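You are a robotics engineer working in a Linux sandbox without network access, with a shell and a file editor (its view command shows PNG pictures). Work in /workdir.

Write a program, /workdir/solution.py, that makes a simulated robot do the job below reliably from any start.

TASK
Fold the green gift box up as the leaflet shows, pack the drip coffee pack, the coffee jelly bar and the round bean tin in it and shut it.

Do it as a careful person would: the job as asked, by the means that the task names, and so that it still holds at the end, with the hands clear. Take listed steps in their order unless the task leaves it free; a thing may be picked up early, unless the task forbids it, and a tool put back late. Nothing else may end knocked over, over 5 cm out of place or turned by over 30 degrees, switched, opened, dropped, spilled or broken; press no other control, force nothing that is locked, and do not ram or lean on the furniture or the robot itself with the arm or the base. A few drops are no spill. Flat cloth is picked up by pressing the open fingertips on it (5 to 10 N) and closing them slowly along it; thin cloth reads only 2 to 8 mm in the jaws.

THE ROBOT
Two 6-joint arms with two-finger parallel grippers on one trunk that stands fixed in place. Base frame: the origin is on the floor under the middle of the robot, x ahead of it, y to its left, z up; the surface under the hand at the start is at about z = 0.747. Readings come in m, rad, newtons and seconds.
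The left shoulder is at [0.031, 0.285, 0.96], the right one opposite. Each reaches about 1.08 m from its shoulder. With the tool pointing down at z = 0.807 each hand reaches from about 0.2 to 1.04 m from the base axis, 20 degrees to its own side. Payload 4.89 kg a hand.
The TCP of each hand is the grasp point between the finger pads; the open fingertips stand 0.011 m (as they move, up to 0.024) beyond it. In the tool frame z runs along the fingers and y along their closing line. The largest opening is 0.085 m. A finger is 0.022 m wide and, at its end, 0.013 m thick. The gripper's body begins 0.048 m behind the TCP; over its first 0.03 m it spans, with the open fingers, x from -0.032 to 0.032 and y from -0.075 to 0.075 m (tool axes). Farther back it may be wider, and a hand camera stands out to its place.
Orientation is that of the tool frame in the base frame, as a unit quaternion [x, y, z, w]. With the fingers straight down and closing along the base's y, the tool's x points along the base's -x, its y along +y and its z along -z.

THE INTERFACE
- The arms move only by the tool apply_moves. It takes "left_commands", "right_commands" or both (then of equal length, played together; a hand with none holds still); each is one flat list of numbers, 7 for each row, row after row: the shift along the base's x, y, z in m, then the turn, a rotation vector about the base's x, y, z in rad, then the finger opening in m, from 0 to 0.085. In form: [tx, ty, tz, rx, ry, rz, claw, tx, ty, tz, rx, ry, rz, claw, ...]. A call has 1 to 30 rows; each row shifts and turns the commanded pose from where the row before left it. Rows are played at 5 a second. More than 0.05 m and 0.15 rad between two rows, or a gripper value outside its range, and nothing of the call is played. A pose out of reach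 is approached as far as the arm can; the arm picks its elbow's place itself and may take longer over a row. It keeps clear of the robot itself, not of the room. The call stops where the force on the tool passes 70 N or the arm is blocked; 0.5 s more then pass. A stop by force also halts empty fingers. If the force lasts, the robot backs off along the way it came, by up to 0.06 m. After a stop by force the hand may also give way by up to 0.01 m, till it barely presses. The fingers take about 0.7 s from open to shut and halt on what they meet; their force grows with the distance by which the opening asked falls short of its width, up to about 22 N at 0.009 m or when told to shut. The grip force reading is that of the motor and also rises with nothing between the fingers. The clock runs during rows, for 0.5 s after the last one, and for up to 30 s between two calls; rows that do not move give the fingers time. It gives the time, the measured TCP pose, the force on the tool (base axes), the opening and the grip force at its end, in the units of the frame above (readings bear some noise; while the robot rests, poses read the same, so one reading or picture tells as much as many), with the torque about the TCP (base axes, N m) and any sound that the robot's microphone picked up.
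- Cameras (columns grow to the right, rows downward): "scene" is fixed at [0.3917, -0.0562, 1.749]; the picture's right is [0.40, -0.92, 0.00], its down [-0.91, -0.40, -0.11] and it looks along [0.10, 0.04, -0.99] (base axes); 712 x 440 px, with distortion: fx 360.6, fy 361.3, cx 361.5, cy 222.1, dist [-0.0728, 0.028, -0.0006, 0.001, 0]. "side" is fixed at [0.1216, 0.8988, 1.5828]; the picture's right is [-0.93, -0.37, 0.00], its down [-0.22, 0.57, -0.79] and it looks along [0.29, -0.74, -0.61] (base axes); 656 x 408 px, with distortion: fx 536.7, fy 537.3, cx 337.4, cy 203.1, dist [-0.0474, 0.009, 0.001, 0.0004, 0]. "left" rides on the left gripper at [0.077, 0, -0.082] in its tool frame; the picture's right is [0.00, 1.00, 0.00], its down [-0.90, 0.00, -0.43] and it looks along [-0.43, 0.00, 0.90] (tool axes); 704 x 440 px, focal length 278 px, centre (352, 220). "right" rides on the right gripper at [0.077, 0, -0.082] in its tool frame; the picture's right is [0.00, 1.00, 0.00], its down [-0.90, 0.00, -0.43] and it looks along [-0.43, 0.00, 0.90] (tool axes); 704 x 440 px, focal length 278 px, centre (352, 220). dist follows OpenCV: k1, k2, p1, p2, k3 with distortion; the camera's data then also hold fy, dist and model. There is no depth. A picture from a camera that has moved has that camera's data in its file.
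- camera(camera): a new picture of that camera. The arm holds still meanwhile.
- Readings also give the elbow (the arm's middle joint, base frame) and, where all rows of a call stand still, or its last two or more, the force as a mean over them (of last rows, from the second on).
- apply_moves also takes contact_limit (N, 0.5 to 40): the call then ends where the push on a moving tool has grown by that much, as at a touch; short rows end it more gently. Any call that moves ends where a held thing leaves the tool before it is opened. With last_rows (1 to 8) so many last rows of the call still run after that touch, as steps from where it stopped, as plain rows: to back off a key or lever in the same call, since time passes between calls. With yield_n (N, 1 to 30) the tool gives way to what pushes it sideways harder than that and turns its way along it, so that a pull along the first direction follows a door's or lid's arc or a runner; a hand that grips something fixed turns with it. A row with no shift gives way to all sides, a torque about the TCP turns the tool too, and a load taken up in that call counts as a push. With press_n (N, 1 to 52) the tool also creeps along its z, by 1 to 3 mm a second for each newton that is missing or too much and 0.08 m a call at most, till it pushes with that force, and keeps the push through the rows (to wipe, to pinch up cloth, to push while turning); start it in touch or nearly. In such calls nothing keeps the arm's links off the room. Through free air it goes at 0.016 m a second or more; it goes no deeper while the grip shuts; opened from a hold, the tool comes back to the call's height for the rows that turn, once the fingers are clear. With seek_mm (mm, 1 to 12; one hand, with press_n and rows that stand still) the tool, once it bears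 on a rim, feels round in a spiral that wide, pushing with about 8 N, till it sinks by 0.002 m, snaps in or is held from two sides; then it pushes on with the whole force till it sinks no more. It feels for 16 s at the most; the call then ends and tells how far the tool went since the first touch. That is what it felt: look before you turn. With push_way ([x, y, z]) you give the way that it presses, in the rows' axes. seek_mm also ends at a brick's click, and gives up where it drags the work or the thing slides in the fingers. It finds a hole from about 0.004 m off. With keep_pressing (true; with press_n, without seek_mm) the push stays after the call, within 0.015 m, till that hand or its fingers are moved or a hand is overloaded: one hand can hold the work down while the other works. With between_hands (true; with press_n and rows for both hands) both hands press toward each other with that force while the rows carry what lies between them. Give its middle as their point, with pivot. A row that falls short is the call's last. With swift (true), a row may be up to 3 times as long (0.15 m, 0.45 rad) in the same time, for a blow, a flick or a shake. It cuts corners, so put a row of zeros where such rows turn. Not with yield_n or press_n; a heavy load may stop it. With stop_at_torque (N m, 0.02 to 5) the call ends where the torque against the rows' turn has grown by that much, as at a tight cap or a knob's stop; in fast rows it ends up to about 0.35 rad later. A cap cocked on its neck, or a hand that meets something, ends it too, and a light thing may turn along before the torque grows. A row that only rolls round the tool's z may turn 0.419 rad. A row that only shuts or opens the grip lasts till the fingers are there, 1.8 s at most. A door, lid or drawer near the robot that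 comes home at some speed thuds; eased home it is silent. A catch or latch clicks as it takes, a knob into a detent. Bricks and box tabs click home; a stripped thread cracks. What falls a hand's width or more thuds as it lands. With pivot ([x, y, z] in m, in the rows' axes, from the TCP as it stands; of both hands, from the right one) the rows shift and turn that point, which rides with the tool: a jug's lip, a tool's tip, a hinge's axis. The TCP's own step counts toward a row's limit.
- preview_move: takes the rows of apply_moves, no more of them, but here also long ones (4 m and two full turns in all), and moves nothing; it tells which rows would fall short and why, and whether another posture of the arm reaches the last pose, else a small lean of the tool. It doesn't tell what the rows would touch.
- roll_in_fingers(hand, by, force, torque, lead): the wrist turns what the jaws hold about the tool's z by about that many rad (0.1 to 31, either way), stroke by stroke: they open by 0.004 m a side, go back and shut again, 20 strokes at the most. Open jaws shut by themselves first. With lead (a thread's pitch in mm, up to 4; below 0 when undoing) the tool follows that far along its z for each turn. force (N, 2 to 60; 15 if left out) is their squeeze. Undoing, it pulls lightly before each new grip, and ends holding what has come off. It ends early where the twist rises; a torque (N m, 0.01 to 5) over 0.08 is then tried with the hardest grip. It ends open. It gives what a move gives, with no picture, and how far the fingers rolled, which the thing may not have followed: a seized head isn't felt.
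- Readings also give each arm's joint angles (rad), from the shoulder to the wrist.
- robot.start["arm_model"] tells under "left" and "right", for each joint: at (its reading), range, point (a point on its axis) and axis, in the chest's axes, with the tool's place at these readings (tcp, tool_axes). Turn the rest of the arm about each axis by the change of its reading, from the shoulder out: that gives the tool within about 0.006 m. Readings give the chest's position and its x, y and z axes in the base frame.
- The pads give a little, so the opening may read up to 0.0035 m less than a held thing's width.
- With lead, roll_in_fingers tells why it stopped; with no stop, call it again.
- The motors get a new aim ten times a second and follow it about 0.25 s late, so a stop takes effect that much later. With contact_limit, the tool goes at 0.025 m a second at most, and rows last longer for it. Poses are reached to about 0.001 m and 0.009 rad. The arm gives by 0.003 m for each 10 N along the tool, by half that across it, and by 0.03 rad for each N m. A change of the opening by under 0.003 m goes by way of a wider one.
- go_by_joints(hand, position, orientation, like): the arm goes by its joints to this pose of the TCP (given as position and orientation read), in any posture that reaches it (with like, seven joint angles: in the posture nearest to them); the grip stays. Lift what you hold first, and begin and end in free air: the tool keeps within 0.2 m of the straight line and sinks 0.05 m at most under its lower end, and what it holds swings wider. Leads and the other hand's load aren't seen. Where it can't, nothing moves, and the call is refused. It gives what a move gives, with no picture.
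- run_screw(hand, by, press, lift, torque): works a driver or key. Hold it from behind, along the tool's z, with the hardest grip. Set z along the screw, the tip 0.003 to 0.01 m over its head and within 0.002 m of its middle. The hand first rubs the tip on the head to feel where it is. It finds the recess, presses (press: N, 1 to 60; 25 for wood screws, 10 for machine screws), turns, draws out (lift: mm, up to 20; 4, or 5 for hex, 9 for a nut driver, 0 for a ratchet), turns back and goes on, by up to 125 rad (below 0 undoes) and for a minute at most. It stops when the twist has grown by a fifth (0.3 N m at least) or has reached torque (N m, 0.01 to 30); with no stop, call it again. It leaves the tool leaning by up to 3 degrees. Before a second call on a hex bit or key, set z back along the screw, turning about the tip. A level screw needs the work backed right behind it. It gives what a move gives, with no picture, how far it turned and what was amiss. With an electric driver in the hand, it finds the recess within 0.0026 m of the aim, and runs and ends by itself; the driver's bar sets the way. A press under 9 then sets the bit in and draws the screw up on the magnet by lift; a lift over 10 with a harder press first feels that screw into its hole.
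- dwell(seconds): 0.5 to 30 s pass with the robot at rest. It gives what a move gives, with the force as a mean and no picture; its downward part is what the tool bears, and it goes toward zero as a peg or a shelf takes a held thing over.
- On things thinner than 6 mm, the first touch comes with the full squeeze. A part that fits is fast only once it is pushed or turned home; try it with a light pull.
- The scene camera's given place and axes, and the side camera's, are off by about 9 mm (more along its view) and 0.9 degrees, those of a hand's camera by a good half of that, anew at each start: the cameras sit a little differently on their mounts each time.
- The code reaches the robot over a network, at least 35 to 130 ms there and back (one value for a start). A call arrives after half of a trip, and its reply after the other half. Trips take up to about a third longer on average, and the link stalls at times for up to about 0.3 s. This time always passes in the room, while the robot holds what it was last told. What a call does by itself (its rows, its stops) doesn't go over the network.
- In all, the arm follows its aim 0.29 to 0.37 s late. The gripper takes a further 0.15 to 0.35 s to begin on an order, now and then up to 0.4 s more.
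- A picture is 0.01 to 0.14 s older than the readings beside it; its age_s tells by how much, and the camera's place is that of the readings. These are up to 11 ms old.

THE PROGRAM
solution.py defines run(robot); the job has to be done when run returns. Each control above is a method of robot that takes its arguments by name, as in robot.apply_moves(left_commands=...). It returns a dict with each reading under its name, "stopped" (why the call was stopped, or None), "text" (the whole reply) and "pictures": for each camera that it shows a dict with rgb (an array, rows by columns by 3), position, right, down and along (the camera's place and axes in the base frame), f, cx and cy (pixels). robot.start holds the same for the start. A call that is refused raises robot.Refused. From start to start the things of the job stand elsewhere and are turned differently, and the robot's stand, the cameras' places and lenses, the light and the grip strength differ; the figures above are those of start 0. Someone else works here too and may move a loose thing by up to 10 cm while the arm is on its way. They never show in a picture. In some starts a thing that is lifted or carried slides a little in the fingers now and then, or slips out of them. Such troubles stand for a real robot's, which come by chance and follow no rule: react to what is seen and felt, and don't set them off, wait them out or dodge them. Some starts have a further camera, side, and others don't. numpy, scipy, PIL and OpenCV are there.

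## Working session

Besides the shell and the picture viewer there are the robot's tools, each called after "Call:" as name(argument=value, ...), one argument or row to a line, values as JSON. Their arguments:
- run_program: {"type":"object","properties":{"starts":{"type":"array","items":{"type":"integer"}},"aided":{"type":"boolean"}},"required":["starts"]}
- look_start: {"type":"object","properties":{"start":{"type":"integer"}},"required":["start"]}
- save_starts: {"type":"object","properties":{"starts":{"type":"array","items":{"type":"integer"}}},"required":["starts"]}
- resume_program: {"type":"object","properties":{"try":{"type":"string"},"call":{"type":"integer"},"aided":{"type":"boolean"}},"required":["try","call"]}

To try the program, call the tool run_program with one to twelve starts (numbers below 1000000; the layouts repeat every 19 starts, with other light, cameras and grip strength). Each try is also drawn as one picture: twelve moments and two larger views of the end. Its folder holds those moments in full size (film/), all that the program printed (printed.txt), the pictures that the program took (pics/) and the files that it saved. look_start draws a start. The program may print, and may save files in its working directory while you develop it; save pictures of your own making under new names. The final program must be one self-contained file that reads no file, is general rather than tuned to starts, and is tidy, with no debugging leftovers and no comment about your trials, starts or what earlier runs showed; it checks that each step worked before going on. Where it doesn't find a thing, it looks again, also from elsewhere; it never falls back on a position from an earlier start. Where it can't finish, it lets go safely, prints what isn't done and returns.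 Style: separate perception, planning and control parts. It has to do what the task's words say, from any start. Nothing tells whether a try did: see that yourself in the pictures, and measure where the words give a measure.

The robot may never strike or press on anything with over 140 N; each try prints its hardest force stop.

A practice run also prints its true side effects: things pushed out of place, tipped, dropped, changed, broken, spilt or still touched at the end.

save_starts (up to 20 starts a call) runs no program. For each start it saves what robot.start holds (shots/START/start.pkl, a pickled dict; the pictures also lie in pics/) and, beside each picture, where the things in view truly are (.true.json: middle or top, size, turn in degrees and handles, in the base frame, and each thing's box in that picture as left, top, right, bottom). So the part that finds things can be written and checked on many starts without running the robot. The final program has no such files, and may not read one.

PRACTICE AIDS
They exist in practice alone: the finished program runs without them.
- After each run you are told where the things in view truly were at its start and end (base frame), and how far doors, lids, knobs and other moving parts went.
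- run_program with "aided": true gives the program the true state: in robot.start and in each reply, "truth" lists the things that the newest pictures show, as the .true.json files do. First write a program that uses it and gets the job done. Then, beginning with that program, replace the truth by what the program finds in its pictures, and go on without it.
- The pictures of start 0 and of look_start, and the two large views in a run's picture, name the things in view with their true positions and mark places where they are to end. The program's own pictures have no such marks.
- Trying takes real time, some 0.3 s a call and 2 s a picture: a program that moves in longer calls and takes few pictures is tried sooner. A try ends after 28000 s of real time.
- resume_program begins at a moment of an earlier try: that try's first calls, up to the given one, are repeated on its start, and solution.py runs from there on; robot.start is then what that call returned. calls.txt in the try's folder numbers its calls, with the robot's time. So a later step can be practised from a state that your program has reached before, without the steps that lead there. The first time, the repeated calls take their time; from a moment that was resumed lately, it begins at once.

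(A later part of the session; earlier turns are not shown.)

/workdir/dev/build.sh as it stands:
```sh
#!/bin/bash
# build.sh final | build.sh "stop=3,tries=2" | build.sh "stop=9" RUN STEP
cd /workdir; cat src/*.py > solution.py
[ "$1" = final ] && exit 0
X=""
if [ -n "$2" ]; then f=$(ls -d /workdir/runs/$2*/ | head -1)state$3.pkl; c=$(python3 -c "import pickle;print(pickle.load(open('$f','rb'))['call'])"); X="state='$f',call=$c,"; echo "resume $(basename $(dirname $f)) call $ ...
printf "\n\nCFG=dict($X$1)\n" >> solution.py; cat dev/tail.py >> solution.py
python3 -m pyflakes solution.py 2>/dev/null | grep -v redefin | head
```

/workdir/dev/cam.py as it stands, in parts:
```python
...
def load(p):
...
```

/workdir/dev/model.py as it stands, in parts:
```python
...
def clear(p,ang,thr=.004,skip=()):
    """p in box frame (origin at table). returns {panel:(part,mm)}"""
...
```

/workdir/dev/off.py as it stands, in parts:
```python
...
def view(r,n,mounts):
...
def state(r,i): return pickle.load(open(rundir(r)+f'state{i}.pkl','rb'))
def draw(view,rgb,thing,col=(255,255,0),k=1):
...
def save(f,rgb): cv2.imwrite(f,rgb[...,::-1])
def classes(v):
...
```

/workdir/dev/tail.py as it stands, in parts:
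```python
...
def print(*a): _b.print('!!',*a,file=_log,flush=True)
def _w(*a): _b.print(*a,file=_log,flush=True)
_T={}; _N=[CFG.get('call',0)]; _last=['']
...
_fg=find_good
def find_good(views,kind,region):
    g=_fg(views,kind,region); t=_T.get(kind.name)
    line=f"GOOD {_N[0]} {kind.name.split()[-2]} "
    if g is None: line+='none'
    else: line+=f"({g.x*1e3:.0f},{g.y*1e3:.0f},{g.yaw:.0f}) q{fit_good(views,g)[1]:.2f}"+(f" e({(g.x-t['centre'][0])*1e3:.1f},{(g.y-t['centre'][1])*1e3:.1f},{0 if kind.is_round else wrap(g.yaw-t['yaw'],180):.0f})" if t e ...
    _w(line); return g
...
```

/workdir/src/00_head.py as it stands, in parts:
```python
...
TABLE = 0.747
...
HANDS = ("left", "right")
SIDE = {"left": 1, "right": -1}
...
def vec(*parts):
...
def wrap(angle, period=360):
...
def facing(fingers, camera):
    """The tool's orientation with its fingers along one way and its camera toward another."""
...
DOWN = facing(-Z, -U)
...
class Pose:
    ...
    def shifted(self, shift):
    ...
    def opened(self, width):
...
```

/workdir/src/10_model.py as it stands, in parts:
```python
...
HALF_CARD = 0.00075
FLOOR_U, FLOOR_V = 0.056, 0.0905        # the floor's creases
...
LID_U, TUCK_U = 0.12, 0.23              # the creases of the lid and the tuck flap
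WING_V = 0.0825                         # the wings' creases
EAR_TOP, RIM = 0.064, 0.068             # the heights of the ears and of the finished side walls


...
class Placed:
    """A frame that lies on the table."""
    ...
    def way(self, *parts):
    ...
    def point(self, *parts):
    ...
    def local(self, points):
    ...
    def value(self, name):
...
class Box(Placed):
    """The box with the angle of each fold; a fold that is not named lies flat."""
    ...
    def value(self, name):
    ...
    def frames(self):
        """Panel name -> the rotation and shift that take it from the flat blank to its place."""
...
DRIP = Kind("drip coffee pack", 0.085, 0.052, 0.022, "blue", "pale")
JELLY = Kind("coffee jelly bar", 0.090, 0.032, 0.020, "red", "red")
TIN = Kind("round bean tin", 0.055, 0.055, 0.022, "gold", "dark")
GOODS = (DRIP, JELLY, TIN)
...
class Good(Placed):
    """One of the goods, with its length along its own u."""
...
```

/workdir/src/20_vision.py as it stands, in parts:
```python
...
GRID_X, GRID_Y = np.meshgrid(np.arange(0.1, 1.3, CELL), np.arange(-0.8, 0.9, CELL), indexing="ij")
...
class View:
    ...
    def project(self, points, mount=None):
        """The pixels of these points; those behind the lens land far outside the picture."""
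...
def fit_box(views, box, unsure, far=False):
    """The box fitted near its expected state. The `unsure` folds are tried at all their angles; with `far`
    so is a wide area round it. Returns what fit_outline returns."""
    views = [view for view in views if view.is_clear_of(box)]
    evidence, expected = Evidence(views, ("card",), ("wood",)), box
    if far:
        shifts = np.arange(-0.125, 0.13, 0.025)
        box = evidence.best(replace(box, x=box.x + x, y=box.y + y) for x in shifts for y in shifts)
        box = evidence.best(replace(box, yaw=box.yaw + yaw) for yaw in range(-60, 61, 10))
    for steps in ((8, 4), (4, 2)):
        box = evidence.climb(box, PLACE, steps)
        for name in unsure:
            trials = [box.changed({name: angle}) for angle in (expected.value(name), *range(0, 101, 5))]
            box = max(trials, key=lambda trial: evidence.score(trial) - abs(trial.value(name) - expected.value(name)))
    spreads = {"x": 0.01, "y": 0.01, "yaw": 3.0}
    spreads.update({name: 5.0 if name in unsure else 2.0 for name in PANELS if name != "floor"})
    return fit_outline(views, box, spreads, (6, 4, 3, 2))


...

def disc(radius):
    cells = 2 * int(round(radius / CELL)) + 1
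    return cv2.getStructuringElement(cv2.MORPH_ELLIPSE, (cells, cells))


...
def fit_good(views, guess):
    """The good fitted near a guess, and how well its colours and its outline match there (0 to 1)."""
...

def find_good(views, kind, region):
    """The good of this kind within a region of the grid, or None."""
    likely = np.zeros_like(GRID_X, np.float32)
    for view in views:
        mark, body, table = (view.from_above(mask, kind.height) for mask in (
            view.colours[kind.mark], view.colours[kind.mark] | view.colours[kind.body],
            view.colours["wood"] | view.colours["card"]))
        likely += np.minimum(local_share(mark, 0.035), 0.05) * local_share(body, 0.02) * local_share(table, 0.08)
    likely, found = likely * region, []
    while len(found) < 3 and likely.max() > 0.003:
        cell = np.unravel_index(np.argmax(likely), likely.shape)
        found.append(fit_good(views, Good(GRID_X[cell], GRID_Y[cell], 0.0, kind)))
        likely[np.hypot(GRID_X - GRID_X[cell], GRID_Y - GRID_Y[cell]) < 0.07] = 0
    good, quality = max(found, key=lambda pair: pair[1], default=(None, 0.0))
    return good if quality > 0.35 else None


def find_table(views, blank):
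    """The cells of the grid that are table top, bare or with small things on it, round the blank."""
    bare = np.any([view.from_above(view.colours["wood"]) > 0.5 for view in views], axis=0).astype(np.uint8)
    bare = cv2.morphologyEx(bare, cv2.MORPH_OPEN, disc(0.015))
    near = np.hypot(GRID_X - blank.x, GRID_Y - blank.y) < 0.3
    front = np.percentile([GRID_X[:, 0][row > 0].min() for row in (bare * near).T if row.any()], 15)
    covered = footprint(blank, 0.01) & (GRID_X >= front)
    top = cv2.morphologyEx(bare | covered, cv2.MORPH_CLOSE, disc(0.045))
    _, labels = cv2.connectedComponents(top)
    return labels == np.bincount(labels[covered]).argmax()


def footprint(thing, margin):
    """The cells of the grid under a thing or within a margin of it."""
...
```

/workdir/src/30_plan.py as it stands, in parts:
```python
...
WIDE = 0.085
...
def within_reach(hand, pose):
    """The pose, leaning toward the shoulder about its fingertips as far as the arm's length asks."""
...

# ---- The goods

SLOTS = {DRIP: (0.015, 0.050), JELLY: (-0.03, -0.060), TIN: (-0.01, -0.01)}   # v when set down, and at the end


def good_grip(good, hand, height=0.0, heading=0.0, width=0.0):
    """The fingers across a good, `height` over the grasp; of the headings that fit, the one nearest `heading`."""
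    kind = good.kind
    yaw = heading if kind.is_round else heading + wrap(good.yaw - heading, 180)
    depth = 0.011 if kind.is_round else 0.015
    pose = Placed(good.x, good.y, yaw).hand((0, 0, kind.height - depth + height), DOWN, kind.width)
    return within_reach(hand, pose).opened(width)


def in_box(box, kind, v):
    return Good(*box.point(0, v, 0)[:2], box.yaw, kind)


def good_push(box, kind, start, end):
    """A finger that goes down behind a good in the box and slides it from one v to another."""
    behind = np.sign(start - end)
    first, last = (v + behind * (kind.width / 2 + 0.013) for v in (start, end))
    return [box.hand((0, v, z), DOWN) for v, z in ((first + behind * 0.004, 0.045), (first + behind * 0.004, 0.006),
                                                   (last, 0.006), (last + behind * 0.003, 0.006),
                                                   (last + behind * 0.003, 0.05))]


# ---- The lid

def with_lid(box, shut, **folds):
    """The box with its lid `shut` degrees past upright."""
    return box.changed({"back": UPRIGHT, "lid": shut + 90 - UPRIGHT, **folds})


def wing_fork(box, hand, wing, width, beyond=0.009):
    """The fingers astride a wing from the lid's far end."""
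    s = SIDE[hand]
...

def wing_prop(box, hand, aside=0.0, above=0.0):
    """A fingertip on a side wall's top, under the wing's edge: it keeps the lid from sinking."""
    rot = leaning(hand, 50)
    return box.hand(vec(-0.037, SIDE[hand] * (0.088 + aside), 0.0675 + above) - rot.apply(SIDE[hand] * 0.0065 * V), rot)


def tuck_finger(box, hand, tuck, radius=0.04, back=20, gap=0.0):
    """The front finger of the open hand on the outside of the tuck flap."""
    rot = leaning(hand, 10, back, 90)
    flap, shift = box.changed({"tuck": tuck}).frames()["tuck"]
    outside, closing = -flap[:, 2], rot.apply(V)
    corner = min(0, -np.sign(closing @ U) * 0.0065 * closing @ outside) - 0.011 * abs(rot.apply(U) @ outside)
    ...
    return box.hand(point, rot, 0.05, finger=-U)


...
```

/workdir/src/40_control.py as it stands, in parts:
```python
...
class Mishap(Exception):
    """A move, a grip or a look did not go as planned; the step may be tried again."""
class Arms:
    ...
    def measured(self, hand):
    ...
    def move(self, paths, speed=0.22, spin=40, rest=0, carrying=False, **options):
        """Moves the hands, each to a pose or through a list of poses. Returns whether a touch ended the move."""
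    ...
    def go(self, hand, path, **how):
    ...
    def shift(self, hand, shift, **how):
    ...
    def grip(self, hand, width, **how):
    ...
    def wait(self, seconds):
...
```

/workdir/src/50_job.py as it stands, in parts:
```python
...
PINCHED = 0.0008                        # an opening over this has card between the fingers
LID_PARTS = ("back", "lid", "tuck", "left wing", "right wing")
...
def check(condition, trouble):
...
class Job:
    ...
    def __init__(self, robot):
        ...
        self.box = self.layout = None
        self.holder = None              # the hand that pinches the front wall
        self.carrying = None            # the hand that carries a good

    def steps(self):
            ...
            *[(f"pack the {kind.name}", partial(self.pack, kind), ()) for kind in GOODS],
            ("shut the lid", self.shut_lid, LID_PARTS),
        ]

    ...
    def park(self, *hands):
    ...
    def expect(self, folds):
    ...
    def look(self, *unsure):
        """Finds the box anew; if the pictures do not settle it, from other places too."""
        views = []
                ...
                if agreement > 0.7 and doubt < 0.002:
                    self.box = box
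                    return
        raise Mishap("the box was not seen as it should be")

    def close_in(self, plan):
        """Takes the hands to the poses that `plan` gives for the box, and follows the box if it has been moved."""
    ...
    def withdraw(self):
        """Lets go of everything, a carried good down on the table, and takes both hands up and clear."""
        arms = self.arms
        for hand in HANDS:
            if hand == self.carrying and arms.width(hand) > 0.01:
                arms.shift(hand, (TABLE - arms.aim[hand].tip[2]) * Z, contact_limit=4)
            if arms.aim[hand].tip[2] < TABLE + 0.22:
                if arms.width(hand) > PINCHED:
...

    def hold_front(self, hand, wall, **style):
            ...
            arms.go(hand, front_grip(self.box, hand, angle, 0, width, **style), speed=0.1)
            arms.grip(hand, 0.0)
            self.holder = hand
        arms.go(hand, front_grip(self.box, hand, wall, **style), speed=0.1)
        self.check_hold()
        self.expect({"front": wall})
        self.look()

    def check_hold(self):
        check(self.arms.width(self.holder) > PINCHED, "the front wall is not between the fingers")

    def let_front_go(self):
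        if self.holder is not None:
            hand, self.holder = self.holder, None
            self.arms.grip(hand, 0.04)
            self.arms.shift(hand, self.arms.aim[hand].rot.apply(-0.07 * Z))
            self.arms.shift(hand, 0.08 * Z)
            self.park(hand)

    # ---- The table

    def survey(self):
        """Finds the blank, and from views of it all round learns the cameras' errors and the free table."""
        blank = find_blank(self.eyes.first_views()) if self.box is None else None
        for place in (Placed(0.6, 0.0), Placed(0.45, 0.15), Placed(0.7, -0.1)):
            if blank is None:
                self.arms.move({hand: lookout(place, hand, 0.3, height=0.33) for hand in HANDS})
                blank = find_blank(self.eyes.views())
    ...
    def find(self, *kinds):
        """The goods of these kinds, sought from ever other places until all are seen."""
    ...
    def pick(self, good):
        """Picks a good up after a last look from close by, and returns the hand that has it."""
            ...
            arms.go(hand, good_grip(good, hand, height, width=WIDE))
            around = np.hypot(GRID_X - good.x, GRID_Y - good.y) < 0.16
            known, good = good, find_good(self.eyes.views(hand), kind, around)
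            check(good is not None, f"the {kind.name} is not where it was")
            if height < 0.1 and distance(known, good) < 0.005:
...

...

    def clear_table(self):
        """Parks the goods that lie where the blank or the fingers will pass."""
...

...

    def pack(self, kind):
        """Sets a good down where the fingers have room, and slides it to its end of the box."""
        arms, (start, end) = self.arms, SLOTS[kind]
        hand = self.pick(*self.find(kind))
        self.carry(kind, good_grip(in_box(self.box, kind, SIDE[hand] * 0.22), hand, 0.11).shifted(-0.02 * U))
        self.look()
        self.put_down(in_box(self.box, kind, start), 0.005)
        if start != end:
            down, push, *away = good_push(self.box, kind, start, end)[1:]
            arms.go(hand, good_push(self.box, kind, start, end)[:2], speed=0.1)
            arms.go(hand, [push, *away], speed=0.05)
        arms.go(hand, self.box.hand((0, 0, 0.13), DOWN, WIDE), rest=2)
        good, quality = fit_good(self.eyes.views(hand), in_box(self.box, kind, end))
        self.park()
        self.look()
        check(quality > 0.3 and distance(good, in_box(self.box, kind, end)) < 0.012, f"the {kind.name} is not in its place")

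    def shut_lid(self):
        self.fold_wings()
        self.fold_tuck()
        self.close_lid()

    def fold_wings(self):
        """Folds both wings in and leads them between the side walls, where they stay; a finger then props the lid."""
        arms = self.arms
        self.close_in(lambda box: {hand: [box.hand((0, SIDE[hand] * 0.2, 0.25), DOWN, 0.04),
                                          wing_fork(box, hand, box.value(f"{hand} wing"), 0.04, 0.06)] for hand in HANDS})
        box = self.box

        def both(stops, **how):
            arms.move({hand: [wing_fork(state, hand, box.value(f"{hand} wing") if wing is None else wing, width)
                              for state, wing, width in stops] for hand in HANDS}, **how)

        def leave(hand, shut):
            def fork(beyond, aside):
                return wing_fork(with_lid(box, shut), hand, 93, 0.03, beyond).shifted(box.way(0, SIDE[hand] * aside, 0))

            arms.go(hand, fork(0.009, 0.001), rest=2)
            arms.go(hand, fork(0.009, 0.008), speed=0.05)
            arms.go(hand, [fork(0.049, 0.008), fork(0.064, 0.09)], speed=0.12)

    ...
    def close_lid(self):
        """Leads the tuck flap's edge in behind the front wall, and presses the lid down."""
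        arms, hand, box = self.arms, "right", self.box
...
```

```bash
cd /workdir && cat > dev/t_inbox.py <<'EOF'
exec(open('/workdir/dev/off.py').read())
import re
tiles=[]
for d in sorted(glob.glob(f'/workdir/runs/{sys.argv[1]}*/')):
    r=d.split('/')[-2]; S={}; step=0; M=state(r,12)['mounts']
    for l in open(d+'log.txt'):
        if l.startswith('== '): step=l.split()[1]
        if not re.match(r'  \d+ ',l): continue
        for k,v in re.findall(r' (\w+)=(\S+)',l):
            try: S[k]=eval(v)
            except Exception: pass
        if 'pack:1402' in l:
            v=view(r,int(l.split()[0])+1,M); box=Box(S['x']/1e3,S['y']/1e3,S['yaw']); line=f'{r} {step} {v.name}'; im=v.rgb.copy()
            for kind,k in list(zip(GOODS,('cof','jel','bea')))[:int(step)-11]:
                g,q=fit_good([v],in_box(box,kind,SLOTS[kind][1])); x,y,z,yaw,t=S[k]
                line+=f' | {k} q{q:.2f} e({g.x*1e3-x:.1f},{g.y*1e3-y:.1f},{0 if kind.is_round else wrap(g.yaw-yaw,180):.0f})'; draw(v,im,g)
            print(line); c=v.project(box.point(0,0,0.02)).astype(int); tiles.append(np.hstack([a[max(0,c[1]-100):,max(0,c[0]-150):][:190,:300] for a in (im,classes(v))]))
sel=[tiles[int(i)] for i in sys.argv[2:]]
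save('/workdir/dev/m.png',np.vstack([np.hstack(sel[i:i+2]) for i in range(0,len(sel),2)]))
EOF
python3 dev/t_inbox.py 043 1 4 7 10 19 22
```

```text
043_start0 12 left | cof q0.37 e(6.0,1.5,-0)
043_start0 13 left | cof q0.49 e(7.0,0.0,-0) | jel q0.27 e(6.0,-3.0,1)
043_start13 12 left | cof q0.88 e(4.0,-0.5,1)
043_start13 13 left | cof q0.90 e(3.0,-1.0,0) | jel q0.56 e(3.0,-3.0,1)
043_start13 14 right | cof q0.94 e(4.0,2.0,1) | jel q0.40 e(7.0,-1.5,-2) | bea q0.55 e(4.5,-0.0,0)
043_start14 12 left | cof q0.81 e(5.3,0.5,0)
043_start14 13 left | cof q0.83 e(4.3,-0.0,1) | jel q0.86 e(3.6,-1.5,0)
043_start14 14 right | cof q0.59 e(1.3,1.0,0) | jel q0.25 e(3.6,-1.0,1) | bea q0.44 e(2.3,0.0,0)
043_start18 12 left | cof q0.47 e(5.7,1.0,1)
043_start18 13 left | cof q0.71 e(2.7,0.5,1) | jel q0.37 e(3.9,-3.0,-3)
043_start18 14 right | cof q0.81 e(2.7,0.5,1) | jel q0.29 e(5.9,-1.0,1) | bea q0.42 e(7.7,1.0,0)
043_start2 12 left | cof q0.53 e(2.6,0.8,-2)
043_start2 13 left | cof q0.53 e(3.6,0.8,1) | jel q0.66 e(4.2,-1.8,-1)
043_start2 14 right | cof q0.63 e(3.6,1.3,-2) | jel q0.60 e(3.2,-0.3,-0) | bea q0.57 e(1.4,1.0,0)
043_start4 12 left | cof q0.78 e(5.4,1.4,-1)
043_start4 13 left | cof q0.82 e(5.4,0.9,-1) | jel q0.63 e(4.6,-1.9,-0)
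043_start4 14 right | cof q0.63 e(2.4,1.9,-1) | jel q0.29 e(4.1,0.1,2) | bea q0.40 e(1.5,0.5,0)
043_start5 12 left | cof q0.39 e(0.1,1.0,2)
043_start5 13 left | cof q0.64 e(1.1,-0.0,1) | jel q0.37 e(4.0,-4.0,0)
043_start5 14 right | cof q0.38 e(-0.4,1.0,2) | jel q0.21 e(2.0,-2.0,2) | bea q0.30 e(2.7,0.0,0)
043_start7 12 left | cof q0.79 e(6.5,-0.1,-1)
043_start7 13 left | cof q0.81 e(6.0,0.9,0) | jel q0.62 e(1.7,-2.9,1)
043_start7 14 right | cof q0.80 e(3.5,1.9,-1) | jel q0.43 e(2.2,1.6,1) | bea q0.56 e(5.2,2.0,0)
```

View /workdir/dev/m.png

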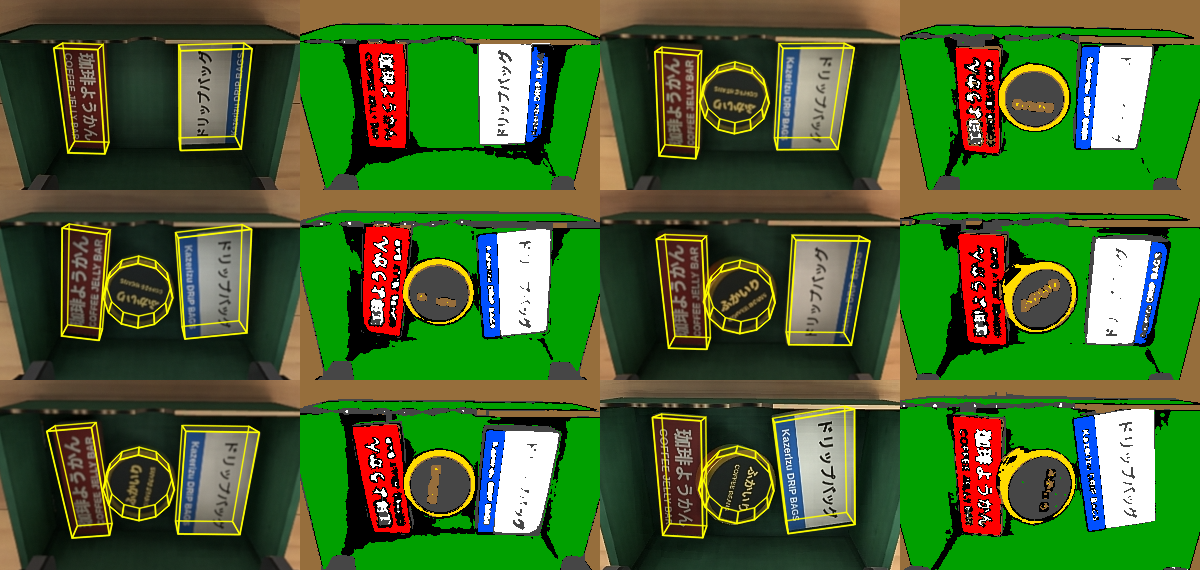

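```bash
cd /workdir
cat > dev/e1.py <<'EOF'
hand='left'
def tru():
    arms.robot.camera(camera='left'); arms.wait(0.5); t=_T[DRIP.name]; return Good(t['centre'][0],t['centre'][1],t['yaw'],DRIP)
g=tru(); _w('##',g)
if wrap(g.yaw,180)!=g.yaw: g=replace(g,yaw=wrap(g.yaw,180))
arms.go(hand,g.hand((0,-0.05,0.12),DOWN))
for depth,off in((0.002,0),(0.004,0),(0.006,0),(0.008,0),(0.011,0),(0.016,0),(0.004,0.006),(0.004,-0.006),(0.011,0.006)):
    g=tru(); g=replace(g,yaw=wrap(g.yaw,180)); z=0.022-depth; far=0.02 if off else 0.008
    arms.go(hand,[g.hand((off,-0.045,0.04),DOWN),g.hand((off,-0.045,z),DOWN)],speed=0.08,rest=2)
    arms.go(hand,g.hand((off,-0.0325+far,z),DOWN),speed=0.04,rest=2)
    m=arms.measured(hand).tip; n=tru(); p=replace(n,yaw=wrap(n.yaw,180)).local(m)
    _w(f'## depth {depth} real {(0.022-p[2])*1e3:.1f} off {off} half {(-p[1]-0.026)*1e3:.1f} turned {wrap(n.yaw-g.yaw,180):.1f}')
    arms.shift(hand,g.way(0,-0.01,0)); arms.shift(hand,0.03*Z)
EOF
dev/build.sh "exp='e1'" 043_start4 12
```

```text
resume 043_start4 call 348
```

Call:
resume_program(
  try="043_start4",
  call=348,
  aided=true,
)

```text
start 4: the program ran to its end; ended at 577 s after 75 calls; force stops 0; side effects: none; picture: runs/044_start4/film.png
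truly, at the start (base frame, m): green gift box middle [0.591, 0.075, 0.748], turned -53.0 degrees; drip coffee pack middle [0.657, 0.33, 0.759], turned -118.0 degrees; green gift box inside top [0.594, 0.078, 0.749], turned -53.0 degrees; coffee jelly bar middle [0.762, 0.303, 0.759], turned -56.0 degrees; round bean tin middle [0.691, -0.338, 0.758], turned 154.0 degrees; green gift box right inner wall middle [0.705, -0.078, 0.748], turned to -0.0 degrees (shut 90.0, open 0.0); green gift box right front ear middle [0.589, -0.067, 0.748], turned to -0.0 degrees (shut 90.0, open 0.0); green gift box right wall top middle [0.685, -0.051, 0.748], turned to -0.0 degrees (shut 90.0, open 0.0); green gift box right outer wall middle [0.664, -0.023, 0.748], turned to -0.0 degrees (shut 90.0, open 0.0); leaflet middle [0.909, -0.41, 0.88], turned -90.0 degrees; green gift box right back ear middle [0.727, 0.036, 0.748], turned to -0.0 degrees (shut 90.0, open 0.0); green gift box left lid wing middle [0.668, 0.266, 0.748], turned to -0.0 degrees (shut 90.0, open 0.0); green gift box left back ear middle [0.592, 0.218, 0.748], turned to 0.0 degrees (shut 90.0, open 0.0); green gift box left inner wall middle [0.476, 0.228, 0.748], turned to -0.0 degrees (shut 90.0, open 0.0); green gift box front wall middle [0.52, 0.023, 0.748], turned to -0.0 degrees (shut 90.0, open 0.0); green gift box left wall top middle [0.496, 0.201, 0.748], turned to -0.0 degrees (shut 90.0, open 0.0)
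truly, at the end (base frame, m): green gift box middle [0.601, 0.084, 0.748], turned -88.0 degrees; drip coffee pack middle [0.628, 0.574, 0.758], turned -177.0 degrees; green gift box inside top [0.605, 0.084, 0.749], turned -88.0 degrees; coffee jelly bar middle [0.762, 0.393, 0.757], turned 0.0 degrees; round bean tin middle [0.691, -0.338, 0.758], turned 154.0 degrees; green gift box right lid wing middle [0.694, -0.02, 0.863], turned to -0.6 degrees (shut 90.0, open 0.0); green gift box right inner wall middle [0.604, -0.024, 0.816], turned to 74.6 degrees (shut 90.0, open 0.0); green gift box right wall top middle [0.605, -0.051, 0.797], turned to 26.3 degrees (shut 90.0, open 0.0); green gift box right outer wall middle [0.604, -0.028, 0.772], turned to 47.3 degrees (shut 90.0, open 0.0); green gift box tuck flap middle [0.714, 0.088, 0.942], turned to 0.2 degrees (shut 90.0, open 0.0); green gift box right front ear middle [0.566, -0.01, 0.782], turned to 78.2 degrees (shut 90.0, open 0.0); green gift box right back ear middle [0.644, -0.006, 0.784], turned to 83.1 degrees (shut 90.0, open 0.0); green gift box left wall top middle [0.597, 0.218, 0.798], turned to 40.5 degrees (shut 90.0, open 0.0); green gift box lid middle [0.69, 0.087, 0.862], turned to -0.8 degrees (shut 90.0, open 0.0); green gift box left outer wall middle [0.598, 0.197, 0.772], turned to 47.9 degrees (shut 90.0, open 0.0); green gift box left inner wall middle [0.598, 0.191, 0.817], turned to 59.6 degrees (shut 90.0, open 0.0)
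truly, parts that move: green gift box right inner wall turns from 90 (shut) to 0 (open) degrees: -0 at the start, -0 to 127.9 on the way, 74.6 at the end; green gift box right front ear turns from 90 (shut) to 0 (open) degrees: -0 at the start, -0 to 124.6 on the way, 78.2 at the end; green gift box right wall top turns from 90 (shut) to 0 (open) degrees: -0 at the start, -0 to 52 on the way, 26.3 at the end; green gift box right outer wall turns from 90 (shut) to 0 (open) degrees: -0 at the start, -0 to 90.4 on the way, 47.3 at the end; green gift box right back ear turns from 90 (shut) to 0 (open) degrees: -0 at the start, -0 to 142.6 on the way, 83.1 at the end; green gift box left lid wing turns from 90 (shut) to 0 (open) degrees: -0 at the start, -0 to 0.4 on the way, 0.3 at the end; green gift box left back ear turns from 90 (shut) to 0 (open) degrees: 0 at the start, 0 to 141.4 on the way, 75.4 at the end; green gift box left inner wall turns from 90 (shut) to 0 (open) degrees: -0 at the start, -0 to 107.8 on the way, 59.6 at the end
```

```bash
cd /workdir && grep -E "^(##|!!|   >>)" runs/044_start4/log.txt | cut -c1-200; head -3 runs/044_start4/calls.txt | cut -c1-200; paste <(cut -c1-60 runs/044_start4/calls.txt) <(cut -c1-60 runs/043_start4/calls.txt) | awk 'NR%25==1' | head -16
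```

```text
## Good(x=0.637, y=0.414, yaw=180.0, kind=Kind(name='drip coffee pack', length=0.085, width=0.052, height=0.022, mark='blue', body='pale'))
## depth 0.002 real 0.6 off 0 half 8.5 turned 0.0
## depth 0.004 real 1.6 off 0 half 10.6 turned 3.0
## depth 0.006 real 5.2 off 0 half 11.5 turned 0.0
## depth 0.008 real 7.6 off 0 half 11.2 turned 0.0
## depth 0.011 real 9.6 off 0 half 11.3 turned 0.0
## depth 0.016 real 16.8 off 0 half 13.6 turned 0.0
## depth 0.004 real 2.4 off 0.006 half 10.4 turned 0.0
## depth 0.004 real 2.3 off -0.006 half 10.8 turned 0.0
## depth 0.011 real 10.4 off 0.006 half 12.2 turned 0.0
1 2.8 s apply_moves
2 2.9 s camera
3 3.0 s camera
1 2.8 s apply_moves	1 2.8 s apply_moves
26 31.4 s apply_moves	26 32.9 s apply_moves
51 63.7 s apply_moves	51 65.1 s apply_moves
76 89.7 s apply_moves	76 89.7 s apply_moves
101 121.3 s camera	101 121.4 s camera
126 156.0 s camera	126 156.1 s camera
151 184.4 s camera	151 184.3 s camera
176 239.4 s apply_moves	176 242.3 s apply_moves
201 287.2 s apply_moves	201 292.5 s apply_moves
226 326.2 s apply_moves	226 332.1 s apply_moves
251 368.9 s apply_moves	251 375.6 s apply_moves
276 404.6 s camera	276 411.7 s camera
301 447.8 s apply_moves	301 456.2 s apply_moves
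326 478.4 s apply_moves	326 486.2 s apply_moves
351 509.2 s apply_moves	351 518.7 s camera
376 532.0 s camera	376 550.7 s camera
```

```bash
cd /workdir
python3 - <<'EOF'
import re
p='src/30_plan.py'; s=open(p).read()
a=s.index('# ---- The goods'); b=s.index('# ---- The lid')
s=s[:a]+'''# ---- The goods

# Each good's v where it is set down, which leaves the hand room between the walls, and where it is to end.
SLOTS = {DRIP: (0.011, 0.051), JELLY: (-0.022, -0.061), TIN: (-0.01, -0.01)}


def good_grip(good, hand, height=0.0, heading=0.0, width=0.0):
    """The fingers across a good, `height` over the grasp; of the headings that fit, the one nearest `heading`."""
    kind = good.kind
    yaw = heading if kind.is_round else heading + wrap(good.yaw - heading, 180)
    depth = 0.01 if kind.is_round else 0.015
    pose = Placed(good.x, good.y, yaw).hand((0, 0, kind.height - depth + height), DOWN, kind.width)
    return within_reach(hand, pose).opened(width)


def in_box(box, kind, v):
    return Good(*box.point(0, v, 0)[:2], box.yaw, kind)


def is_in_box(good, box):
    u, v, _ = box.local(good.centre)
    return abs(u) < FLOOR_U and abs(v) < FLOOR_V


def over_box(box, v):
    """The hand's camera right over the front wall, where it sees all of the floor."""
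    return box.hand((0.02, v, 0.165), DOWN)


def good_pusher(box, kind, v, above=0.0):
    """The flat back of a fingertip against a good at v, on the side away from the good's end of the box."""
    behind = -np.sign(SLOTS[kind][1]) * (kind.width / 2 + 0.0113)
    return box.hand((0, v + behind, kind.height - 0.007 + above), DOWN)


'''+s[b:]
a=s.index('def wing_prop'); b=s.index('def tuck_finger')
s=s[:a]+'''def lid_clamp(box, hand, width, away=0.0):
    """From the side, one finger on the lid and one under its folded wing; `away` draws the hand back."""
    s = SIDE[hand]
    rot, shift = box.frames()["lid"]
    fingers = Rotation.from_matrix(rot) * facing(vec(-1, -s, 0), vec(-1, s, 0))
    middle = rot @ vec(LID_U + 0.0625, s * 0.065, WING_DEPTH / 2) + shift
    return box.hand(middle - fingers.apply(away * Z), fingers, WING_DEPTH).opened(width)


'''+s[b:]
open(p,'w').write(s)
p='src/10_model.py'; s=open(p).read()
s=s.replace('''WING_V = 0.0825                         # the wings' creases
EAR_TOP, RIM = 0.064, 0.068             # the heights of the ears and of the finished side walls
''','''WING_V, WING_DEPTH = 0.0825, 0.0515     # the wings' creases, and how far the wings reach from there
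EAR_TOP = 0.064                         # the height of the ears once the walls stand
''')
open(p,'w').write(s)
EOF
python3 - <<'EOF'
exec(open('/workdir/dev/off.py').read())
b=with_lid(Box(0.6,0.06,0),33)
for a in(0,0.06):
    p=lid_clamp(b,'left',0.085,a); print(np.round(b.local(p.tip),3),np.round(p.rot.as_matrix(),2))
f=wing_fork(b,'left',93,0.03,0.064); print(np.round(b.local(f.tip),3),np.round(f.rot.as_matrix(),2), np.degrees((f.rot*p.rot.inv()).magnitude()))
EOF
```

```text
[0.003 0.063 0.101] [[ 0.39  0.84  0.39]
 [ 0.71  0.   -0.71]
 [-0.59  0.54 -0.59]]
[-0.02   0.105  0.137] [[ 0.39  0.84  0.39]
 [ 0.71  0.   -0.71]
 [-0.59  0.54 -0.59]]
[-0.043  0.081  0.159] [[-0.79 -0.04  0.62]
 [-0.05  1.    0.  ]
 [-0.61 -0.03 -0.79]] 99.39219638398826
```

```bash
cd /workdir && python3 - <<'EOF'
p='src/50_job.py'; s=open(p).read()
def rep(a,b,n=1):
    global s
    assert s.count(a)>=1,a
    s=s.replace(a,b) if n==0 else s.replace(a,b,n)
rep('''        self.carrying = None            # the hand that carries a good
''','''        self.carrier = None             # the hand that carries a good
        self.load = None                # that good, where it lay
''')
rep('self.carrying','self.carrier',0)
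rep('''            ("shut the lid", self.shut_lid, LID_PARTS),
''','''            ("fold the lid's wings and tuck flap", self.fold_flaps, LID_PARTS),
            ("shut the lid", self.shut_lid, LID_PARTS),
''')
rep('''        """Finds the box anew; if the pictures do not settle it, from other places too."""''',
    '''        """Finds the box anew; if the pictures do not settle it, from other places too. Returns the views."""''')
rep('''                    self.box = box
                    return
''','''                    self.box = box
                    return views
''')
rep('''        """Lets go of everything, a carried good down on the table, and takes both hands up and clear."""
        arms = self.arms
        for hand in HANDS:
            if hand == self.carrier and arms.width(hand) > 0.01:
                arms.shift(hand, (TABLE - arms.aim[hand].tip[2]) * Z, contact_limit=4)
''','''        """Lets go of everything, a carried good where it came from, and takes both hands up and clear."""
        arms = self.arms
        for hand in HANDS:
            if hand == self.carrier and arms.width(hand) > 0.01:
                back = good_grip(self.load, hand, 0.11, arms.aim[hand].heading)
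                arms.go(hand, [arms.aim[hand].shifted((back.tip - arms.aim[hand].tip) * Z), back, back.shifted(-0.06 * Z)])
                arms.shift(hand, -0.051 * Z, contact_limit=4)
''')
a=s.index('        arms.grip(hand, 0.0)\n        self.carrier = hand'); b=s.index('    def clear_table')
s=s[:a]+'''        arms.grip(hand, 0.0)
        self.check_grip(hand, kind)
        self.carrier, self.load = hand, good
        self.carry(good_grip(good, hand, 0.11, heading))
        return hand

    def check_grip(self, hand, kind):
        check(abs(self.arms.width(hand) - kind.width) < 0.005, f"the {kind.name} is not in the fingers")

    def carry(self, path):
        self.arms.go(self.carrier, path, speed=0.18, carrying=True)
        self.check_grip(self.carrier, self.load.kind)

    def put_down(self, place, slack, level=0.0):
        """Lowers the carried good over a place to a level above the table, opens by `slack` and rises."""
        arms, hand = self.arms, self.carrier
        self.carry([good_grip(place, hand, height) for height in (0.11, 0.075)])
        arms.go(hand, good_grip(place, hand, level - 0.001), contact_limit=4, carrying=True)
        check(arms.measured(hand).tip[2] < good_grip(place, hand, level + 0.005).tip[2],
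              f"the {place.kind.name} does not go down")
        self.carrier = None
        arms.grip(hand, place.kind.width + slack)
        arms.go(hand, good_grip(place, hand, 0.04, width=place.kind.width + slack), speed=0.1)
        arms.go(hand, good_grip(place, hand, 0.12, width=place.kind.width + slack))

'''+s[b:]
a=s.index('    def pack(self, kind)')
s=s[:a]+'''    def pack(self, kind):
        """Sets a good down in the box where the fingers have room, and slides it to its place."""
        hand, v, (start, end) = "left", 0.0, SLOTS[kind]
        for _ in range(5):
            good = self.find_inside(kind, hand, v)
            if good is None:
                hand, v = self.bring(kind), start
            elif not is_in_place(good, self.box):
                self.push(good, hand)
                v = end
            else:
                return self.park(hand)
        raise Mishap(f"the {kind.name} is not in its place")

    def find_inside(self, kind, hand, v):
        """The good of this kind in the box, or None."""
        self.arms.go(hand, over_box(self.box, v), rest=1)
        views = [view for view in self.look() if view.name == hand]
        good = find_good(views, kind, footprint(Box(self.box.x, self.box.y, self.box.yaw), 0.005, 1), 0.12)
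        return good if good is not None and is_in_box(good, self.box) else None

    def bring(self, kind):
        """Takes a good from the table into the box, and returns the hand that did it."""
        self.park()
        hand = self.pick(*self.find(kind))
        self.carry(good_grip(in_box(self.box, kind, SIDE[hand] * 0.22), hand, 0.11).shifted(-0.02 * U))
        self.look()
        self.put_down(in_box(self.box, kind, SLOTS[kind][0]), 0.005, BETWEEN if kind is TIN else 2 * HALF_CARD)
        return hand

    def push(self, good, hand):
        arms, kind, end = self.arms, good.kind, SLOTS[good.kind][1]
        pusher, behind = partial(good_pusher, self.box, kind), -0.004 * np.sign(end)
        start = self.box.local(good.centre)[1] + behind
        arms.go(hand, [pusher(start, 0.08), pusher(start, 0.015)], speed=0.15, rest=1)
        check(not arms.go(hand, pusher(start), contact_limit=5), f"the finger met something beside the {kind.name}")
        arms.go(hand, [pusher(end), pusher(end), pusher(end + behind), pusher(end + behind, 0.02)], speed=0.04)
        arms.go(hand, pusher(end + behind, 0.11))

    def fold_flaps(self):
        if self.box.value("tuck") < 45:
            self.fold_wings()
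        else:
            self.clamp_lid()
        self.fold_tuck()

    def fold_wings(self):
        """Folds both wings in and leads them between the side walls, where they stay. Ends with the lid clamped."""
        arms = self.arms
        self.close_in(lambda box: {hand: [box.hand((0, SIDE[hand] * 0.2, 0.25), DOWN, 0.04),
                                          wing_fork(box, hand, box.value(f"{hand} wing"), 0.04, 0.06)] for hand in HANDS})
        box = self.box

        def both(stops, **how):
            arms.move({hand: [wing_fork(state, hand, box.value(f"{hand} wing") if wing is None else wing, width)
                              for state, wing, width in stops] for hand in HANDS}, **how)

        def leave(hand):
            def fork(beyond, aside):
                return wing_fork(with_lid(box, 29), hand, 93, 0.03, beyond).shifted(box.way(0, SIDE[hand] * aside, 0))

            arms.go(hand, fork(0.009, 0.001), rest=2)
            arms.go(hand, fork(0.009, 0.008), speed=0.05)
            arms.go(hand, [fork(0.049, 0.008), fork(0.064, 0.09)], speed=0.12)

        both([(box, None, 0.04)], speed=0.1)
        if lid_angle(box) > 15:
            both([(box, None, 0.0)], rest=3)
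            both([(with_lid(box, shut), None, 0.0) for shut in np.linspace(lid_angle(box), 0, 6)], speed=0.08)
            box = with_lid(box, 0)
        both([(box, None, 0.005)], rest=3)
        start = max(box.value(f"{hand} wing") for hand in HANDS)
        both([(box, wing, 0.005) for wing in (20, 40, 60, 80, 100, 94) if wing > min(start, 90)], speed=0.1, spin=34)
        both([(box, 94, 0.0)], rest=3)
        check(all(arms.width(hand) > PINCHED for hand in HANDS), "a wing is not between the fingers")
        both([(with_lid(box, shut), 93, 0.0) for shut in (10, 20, 30, 40, 50, 59) if shut > lid_angle(box)], speed=0.08)
        arms.wait(8)
        both([(with_lid(box, shut), 93, 0.0) for shut in (48, 38, 29)], speed=0.08)
        leave("left")
        self.box = with_lid(box, 33, **{"left wing": 87, "right wing": 93})
        self.look("lid")
        self.clamp_lid()
        leave("right")
        self.expect({"right wing": 87})
        self.look("right wing")
        check(self.box.value("right wing") > 72, "the right wing is outside its wall")

    def clamp_lid(self):
        """The left hand holds the lid still, leaving room for the tuck flap's swing."""
        arms, clamp = self.arms, partial(lid_clamp, self.box, "left")
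        arms.go("left", [clamp(WIDE, 0.13), clamp(WIDE, 0.06)])
        arms.go("left", clamp(WIDE), speed=0.06)
        arms.grip("left", WING_DEPTH - 0.004)
        self.check_clamp()

    def check_clamp(self):
        check(self.arms.width("left") > WING_DEPTH - 0.0028, "the lid and its left wing are not between the fingers")

    def fold_tuck(self):
        """Folds the tuck flap far enough to set its crease. The finger stays on it when the lid is let go."""
        arms, box, start = self.arms, with_lid(self.box, 35), self.box.value("tuck")
        arms.go("left", lid_clamp(box, "left", arms.aim["left"].width), speed=0.05)
        arms.go("right", [tuck_finger(box, "right", start, gap=0.04).shifted(box.way(0, -0.13, 0.02)),
                          tuck_finger(box, "right", start, gap=0.03)])
        arms.go("right", [tuck_finger(box, "right", tuck, back=25 if tuck > 100 else 20)
                          for tuck in (start, 10, 30, 50, 70, 90, 110, 125, 135) if tuck >= start], speed=0.08)
        arms.wait(7)
        arms.go("right", [tuck_finger(box, "right", tuck, 0.037) for tuck in (115, 95)], speed=0.08)
        self.check_clamp()
        arms.grip("left", 0.068)
        arms.go("left", [lid_clamp(box, "left", 0.068, away) for away in (0.06, 0.13)], speed=0.1)
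        self.park("left")
        self.box = with_lid(box, 37, tuck=97)
        self.look()

    def shut_lid(self):
'''+s[s.index('        """Leads the tuck flap\'s edge in behind'):]
open(p,'w').write(s)

p='src/30_plan.py'; s=open(p).read()
rep('''TIN: (-0.01, -0.01)}
''','''TIN: (-0.01, -0.01)}
BETWEEN = 0.014                         # the tin is let go at this level, with the fingers just over its neighbours
''')
rep('''def over_box(box, v):''','''def is_in_place(good, box):
    """Whether a good in the box is square and far enough toward its end to leave room for the tin."""
    end = SLOTS[good.kind][1]
    short = np.sign(end) * (end - box.local(good.centre)[1])
    return good.kind is TIN or (short < 0.004 and abs(wrap(good.yaw - box.yaw, 180)) < 6)


def over_box(box, v):''')
rep('''def with_lid(box, shut, **folds):''','''def lid_angle(box):
    """How many degrees past upright the lid is."""
    return box.value("back") + box.value("lid") - 90


def with_lid(box, shut, **folds):''')
open(p,'w').write(s)

p='src/20_vision.py'; s=open(p).read()
rep('''def find_good(views, kind, region):
    """The good of this kind within a region of the grid, or None."""''','''def find_good(views, kind, region, least=0.35):
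    """The good of this kind within a region of the grid, or None if nothing there has the `least` quality."""''')
rep('quality > 0.35 else None','quality > least else None')
rep('''def disc(radius):''','''def around(place, radius):
    """The cells of the grid within a radius of a place."""
    return np.hypot(GRID_X - place.x, GRID_Y - place.y) < radius


def disc(radius):''')
rep('likely[np.hypot(GRID_X - GRID_X[cell], GRID_Y - GRID_Y[cell]) < 0.07] = 0','likely[around(Placed(GRID_X[cell], GRID_Y[cell]), 0.07)] = 0')
rep('''    near = np.hypot(GRID_X - blank.x, GRID_Y - blank.y) < 0.3
''','')
rep('(bare * near).T','(bare * around(blank, 0.3)).T')
open(p,'w').write(s)

p='src/50_job.py'; s=open(p).read()
rep('footprint(Box(self.box.x, self.box.y, self.box.yaw), 0.005, 1), 0.12)','around(self.box, FLOOR_V), 0.12)')
rep('''            around = np.hypot(GRID_X - good.x, GRID_Y - good.y) < 0.16
            known, good = good, find_good(self.eyes.views(hand), kind, around)
''','''            known, good = good, find_good(self.eyes.views(hand), kind, around(good, 0.16))
''')
open(p,'w').write(s)

p='dev/tail.py'; s=open(p).read()
rep('''def find_good(views,kind,region):
    g=_fg(views,kind,region)''','''def find_good(views,kind,region,*a):
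    g=_fg(views,kind,region,*a)''')
open(p,'w').write(s)
EOF
tail -22 src/50_job.py; dev/build.sh "tries=2"; cat dev/dry.py | head -50
```

```text
        self.box = with_lid(box, 37, tuck=97)
        self.look()

    def shut_lid(self):
        """Leads the tuck flap's edge in behind the front wall, and presses the lid down."""
        arms, hand, box = self.arms, "right", self.box
        arms.go(hand, [lid_corner(with_lid(box, shut), hand, tuck) for shut, tuck in (
            (40, 107), (46, 116), (52, 121), (58, 119), (64, 113), (68, 106))], speed=0.04, spin=15, rest=2)
        arms.grip(hand, 0.06)
        arms.shift(hand, 0.06 * Z)
        arms.go(hand, lid_press(box, hand, 0.13), rest=2)
        arms.go(hand, lid_press(box, hand, 0.069), speed=0.04)
        arms.wait(8)
        arms.shift(hand, 0.05 * Z)
        self.park()
        arms.wait(3)
        self.box = with_lid(box, 92, tuck=87)
        self.look("lid", "tuck", "left wing", "right wing")
        check(self.box.value("lid") > 84 and all(self.box.value(name) > 75 for name in LID_PARTS[2:]),
              "the lid is not shut with its flaps inside")


import sys,json,glob,pickle
sys.path.insert(0,'/workdir/dev')
exec(''.join(open(f).read() for f in sorted(glob.glob('/workdir/src/*.py'))))
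from reach import reach
from PIL import Image
class Fake:
    Refused=KeyError
    def __init__(s,st): s.start=st; s.r={k:v for k,v in st.items() if k!='pictures'}; s.r['text']=''; s.worst={}; s.tag=''
    def apply_moves(s,**k):
        for h in HANDS:
            c=k.get(h+'_commands')
            if c is None: continue
            p=np.array(s.r[h+'_position']); q=Rotation.from_quat(s.r[h+'_orientation'])
            for row in np.reshape(c,(-1,7)):
                assert np.linalg.norm(row[:3])<=0.05 and np.linalg.norm(row[3:6])<=0.15 and 0<=row[6]<=0.085,(s.tag,row)
                p=p+row[:3]; q=Rotation.from_rotvec(row[3:6])*q; d,j5,j6=reach(h,p,q)
                w=s.worst.setdefault(s.tag,[0,0]); w[0]=max(w[0],d); w[1]=max(w[1],abs(j6))
            s.r[h+'_position']=p.tolist(); s.r[h+'_orientation']=q.as_quat().tolist(); s.r[h+'_width']=max(row[6],0.002)
        s.r['stopped']=None; return dict(s.r)
    def dwell(s,**k): return dict(s.r)
    def go_by_joints(s,**k): return dict(s.r)
check=lambda *a:None
Job.look=lambda s,*a:None
Eyes.views=lambda s,*a:[]
ims=[]; _fg=find_good
for n in map(int,sys.argv[1:]) if len(sys.argv)>1 else range(19):
    T={t['name']:t for f in glob.glob(f'/workdir/shots/{n}/pics/*.true.json') for t in json.load(open(f))['things']}
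    st=pickle.load(open(f'/workdir/shots/{n}/start.pkl','rb')); rb=Fake(st); job=Job(rb); views=job.eyes.first_views()
    t=T['green gift box']; blank=Box(*t['centre'][:2],wrap(t['yaw']+90)); G={k:Good(*T[k.name]['centre'][:2],T[k.name]['yaw'],k) for k in GOODS}; G0=dict(G)
    Eyes.calibrate=lambda s,v:blank; tab=globals().get('_ft',find_table); _ft=tab; table=tab(views,blank); find_table=lambda v,b:table
    find_good=lambda v,k,r:G[k]; fit_good=lambda v,g:(g,1)
    pd=globals().get('_pd',Job.put_down); _pd=pd
    def put(s,place,slack): G[place.kind]=place; pd(s,place,slack)
    Job.put_down=put
    for i,(what,action,folds) in enumerate(job.steps()):
        rb.tag=f'{i}'; action()
        if i==1:
            L=job.layout; goal=L.folding_place(blank); im=np.dstack([table*120]*3).astype(np.uint8); im[L.keep_clear(blank)]+=np.uint8([0,0,90]); im[footprint(blank,0)]=(0,120,0); im[footprint(goal,0)]|=np.uint8([0,128,0])
            for k in GOODS: im[footprint(G0[k],0)]=(255,160,0); im[footprint(G[k],0)]=(255,0,0)
            ims.append(Image.fromarray(im[::-1,::-1][20:210,20:300]))
    print(n,f'near {L.near:.2f} goal ({goal.x:.2f},{goal.y:.2f}) moved',[k.name[:4] for k in GOODS if k in G and False],{k:(round(w[0],3),round(w[1],2)) for k,w in rb.worst.items() if w[0]>0.805 or w[1]>2.7})
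from mont import mont
mont(ims,'/workdir/dev/m.png',5,1.0)
```

```bash
cd /workdir && cat > dev/t_unsure.py <<'EOF'
"""t_unsure.py RUN [where-substring]: refit the looks that have unsure folds"""
exec(open('/workdir/dev/off.py').read())
from multiprocessing import Pool
ab=lambda n:''.join(w[0] for w in n.split()) if ' ' in n else n[:2]
def one(a):
    r,L=a; views=[view(r,n,{name:m}) for n,name,m in L['pics']]
    b,ag,d=fit_box(views,Box(**L['prior']),tuple(L['unsure']),L['far']); t=Box(**L['true']); old=Box(**L['got']); P=Box(**L['prior'])
    bad=[f"{ab(n)}: exp{P.value(n):.0f} old{old.value(n):.0f} new{b.value(n):.0f} true{t.value(n):.0f}" for n in L['unsure'] if max(abs(b.value(n)-t.value(n)),abs(old.value(n)-t.value(n)))>8]
    return bad and f"{r[4:]} {L['call']} {L['where'].split('<')[-1].split(':')[0]} ag{ag:.2f} "+' | '.join(bad)
jobs=[(d.split('/')[-2],L) for d in sorted(glob.glob(f'/workdir/runs/{sys.argv[1]}*/')) for L in map(json.loads,open(d+'looks.jsonl')) if L['unsure'] and L['true'] and (len(sys.argv)<3 or sys.argv[2] in L['where'])]
with Pool(os.cpu_count()) as p: out=p.map(one,jobs)
print(len(jobs)); print('\n'.join(o for o in out if o))
EOF
nproc; sed -i 's/key=lambda trial: evidence.score(trial) - abs(trial.value(name) - expected.value(name)))/key=lambda trial: evidence.score(trial) - 5 * abs(trial.value(name) - expected.value(name)))/' src/20_vision.py; time python3 dev/t_unsure.py 043 | cut -c1-220
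```

```text
2
120
start0 283 look ag0.91 lb: exp10 old37 new37 true84 | li: exp-1 old11 new11 true95
start0 326 roll_side ag0.90 lb: exp90 old44 new89 true88 | li: exp90 old102 new89 true91
start13 292 roll_side ag0.87 lb: exp90 old51 new93 true88
start13 434 fold_wings ag0.80 lw: exp86 old86 new86 true99
start13 461 look ag0.84 tu: exp100 old18 new73 true15 | rw: exp90 old81 new80 true88
start13 496 look ag0.90 rw: exp76 old76 new75 true88
start14 448 fold_wings ag0.78 lw: exp87 old36 new36 true87
start14 491 fold_wings ag0.87 rw: exp87 old75 new75 true86
start14 514 close_lid ag0.96 rw: exp81 old80 new80 true89
start14 518 look ag0.96 rw: exp80 old80 new80 true89
start18 208 fold_ears ag0.95 lbe: exp80 old94 new82 true81
start18 428 fold_wings ag0.79 lw: exp82 old90 new80 true88
start2 160 fold_ears ag0.98 rbe: exp80 old91 new83 true82
start2 300 roll_side ag0.94 rb: exp90 old48 new92 true89
start2 432 close_lid ag0.95 rw: exp84 old76 new76 true89
start4 475 fold_wings ag0.85 lw: exp87 old95 new87 true87
start4 498 close_lid ag0.84 rw: exp80 old77 new77 true89
start5 388 fold_wings ag0.89 lw: exp86 old74 new74 true87
start5 399 look ag0.92 lw: exp74 old98 new87 true87
start5 437 look ag0.93 lw: exp88 old80 new80 true88 | rw: exp91 old97 new93 true88
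start7 239 fold_ears ag0.91 lbe: exp80 old89 new84 true81
start7 498 close_lid ag0.92 li: exp93 old100 new96 true92 | rw: exp85 old80 new78 true89
real	1m0.685s
user	1m58.359s
sys	0m0.867s
```

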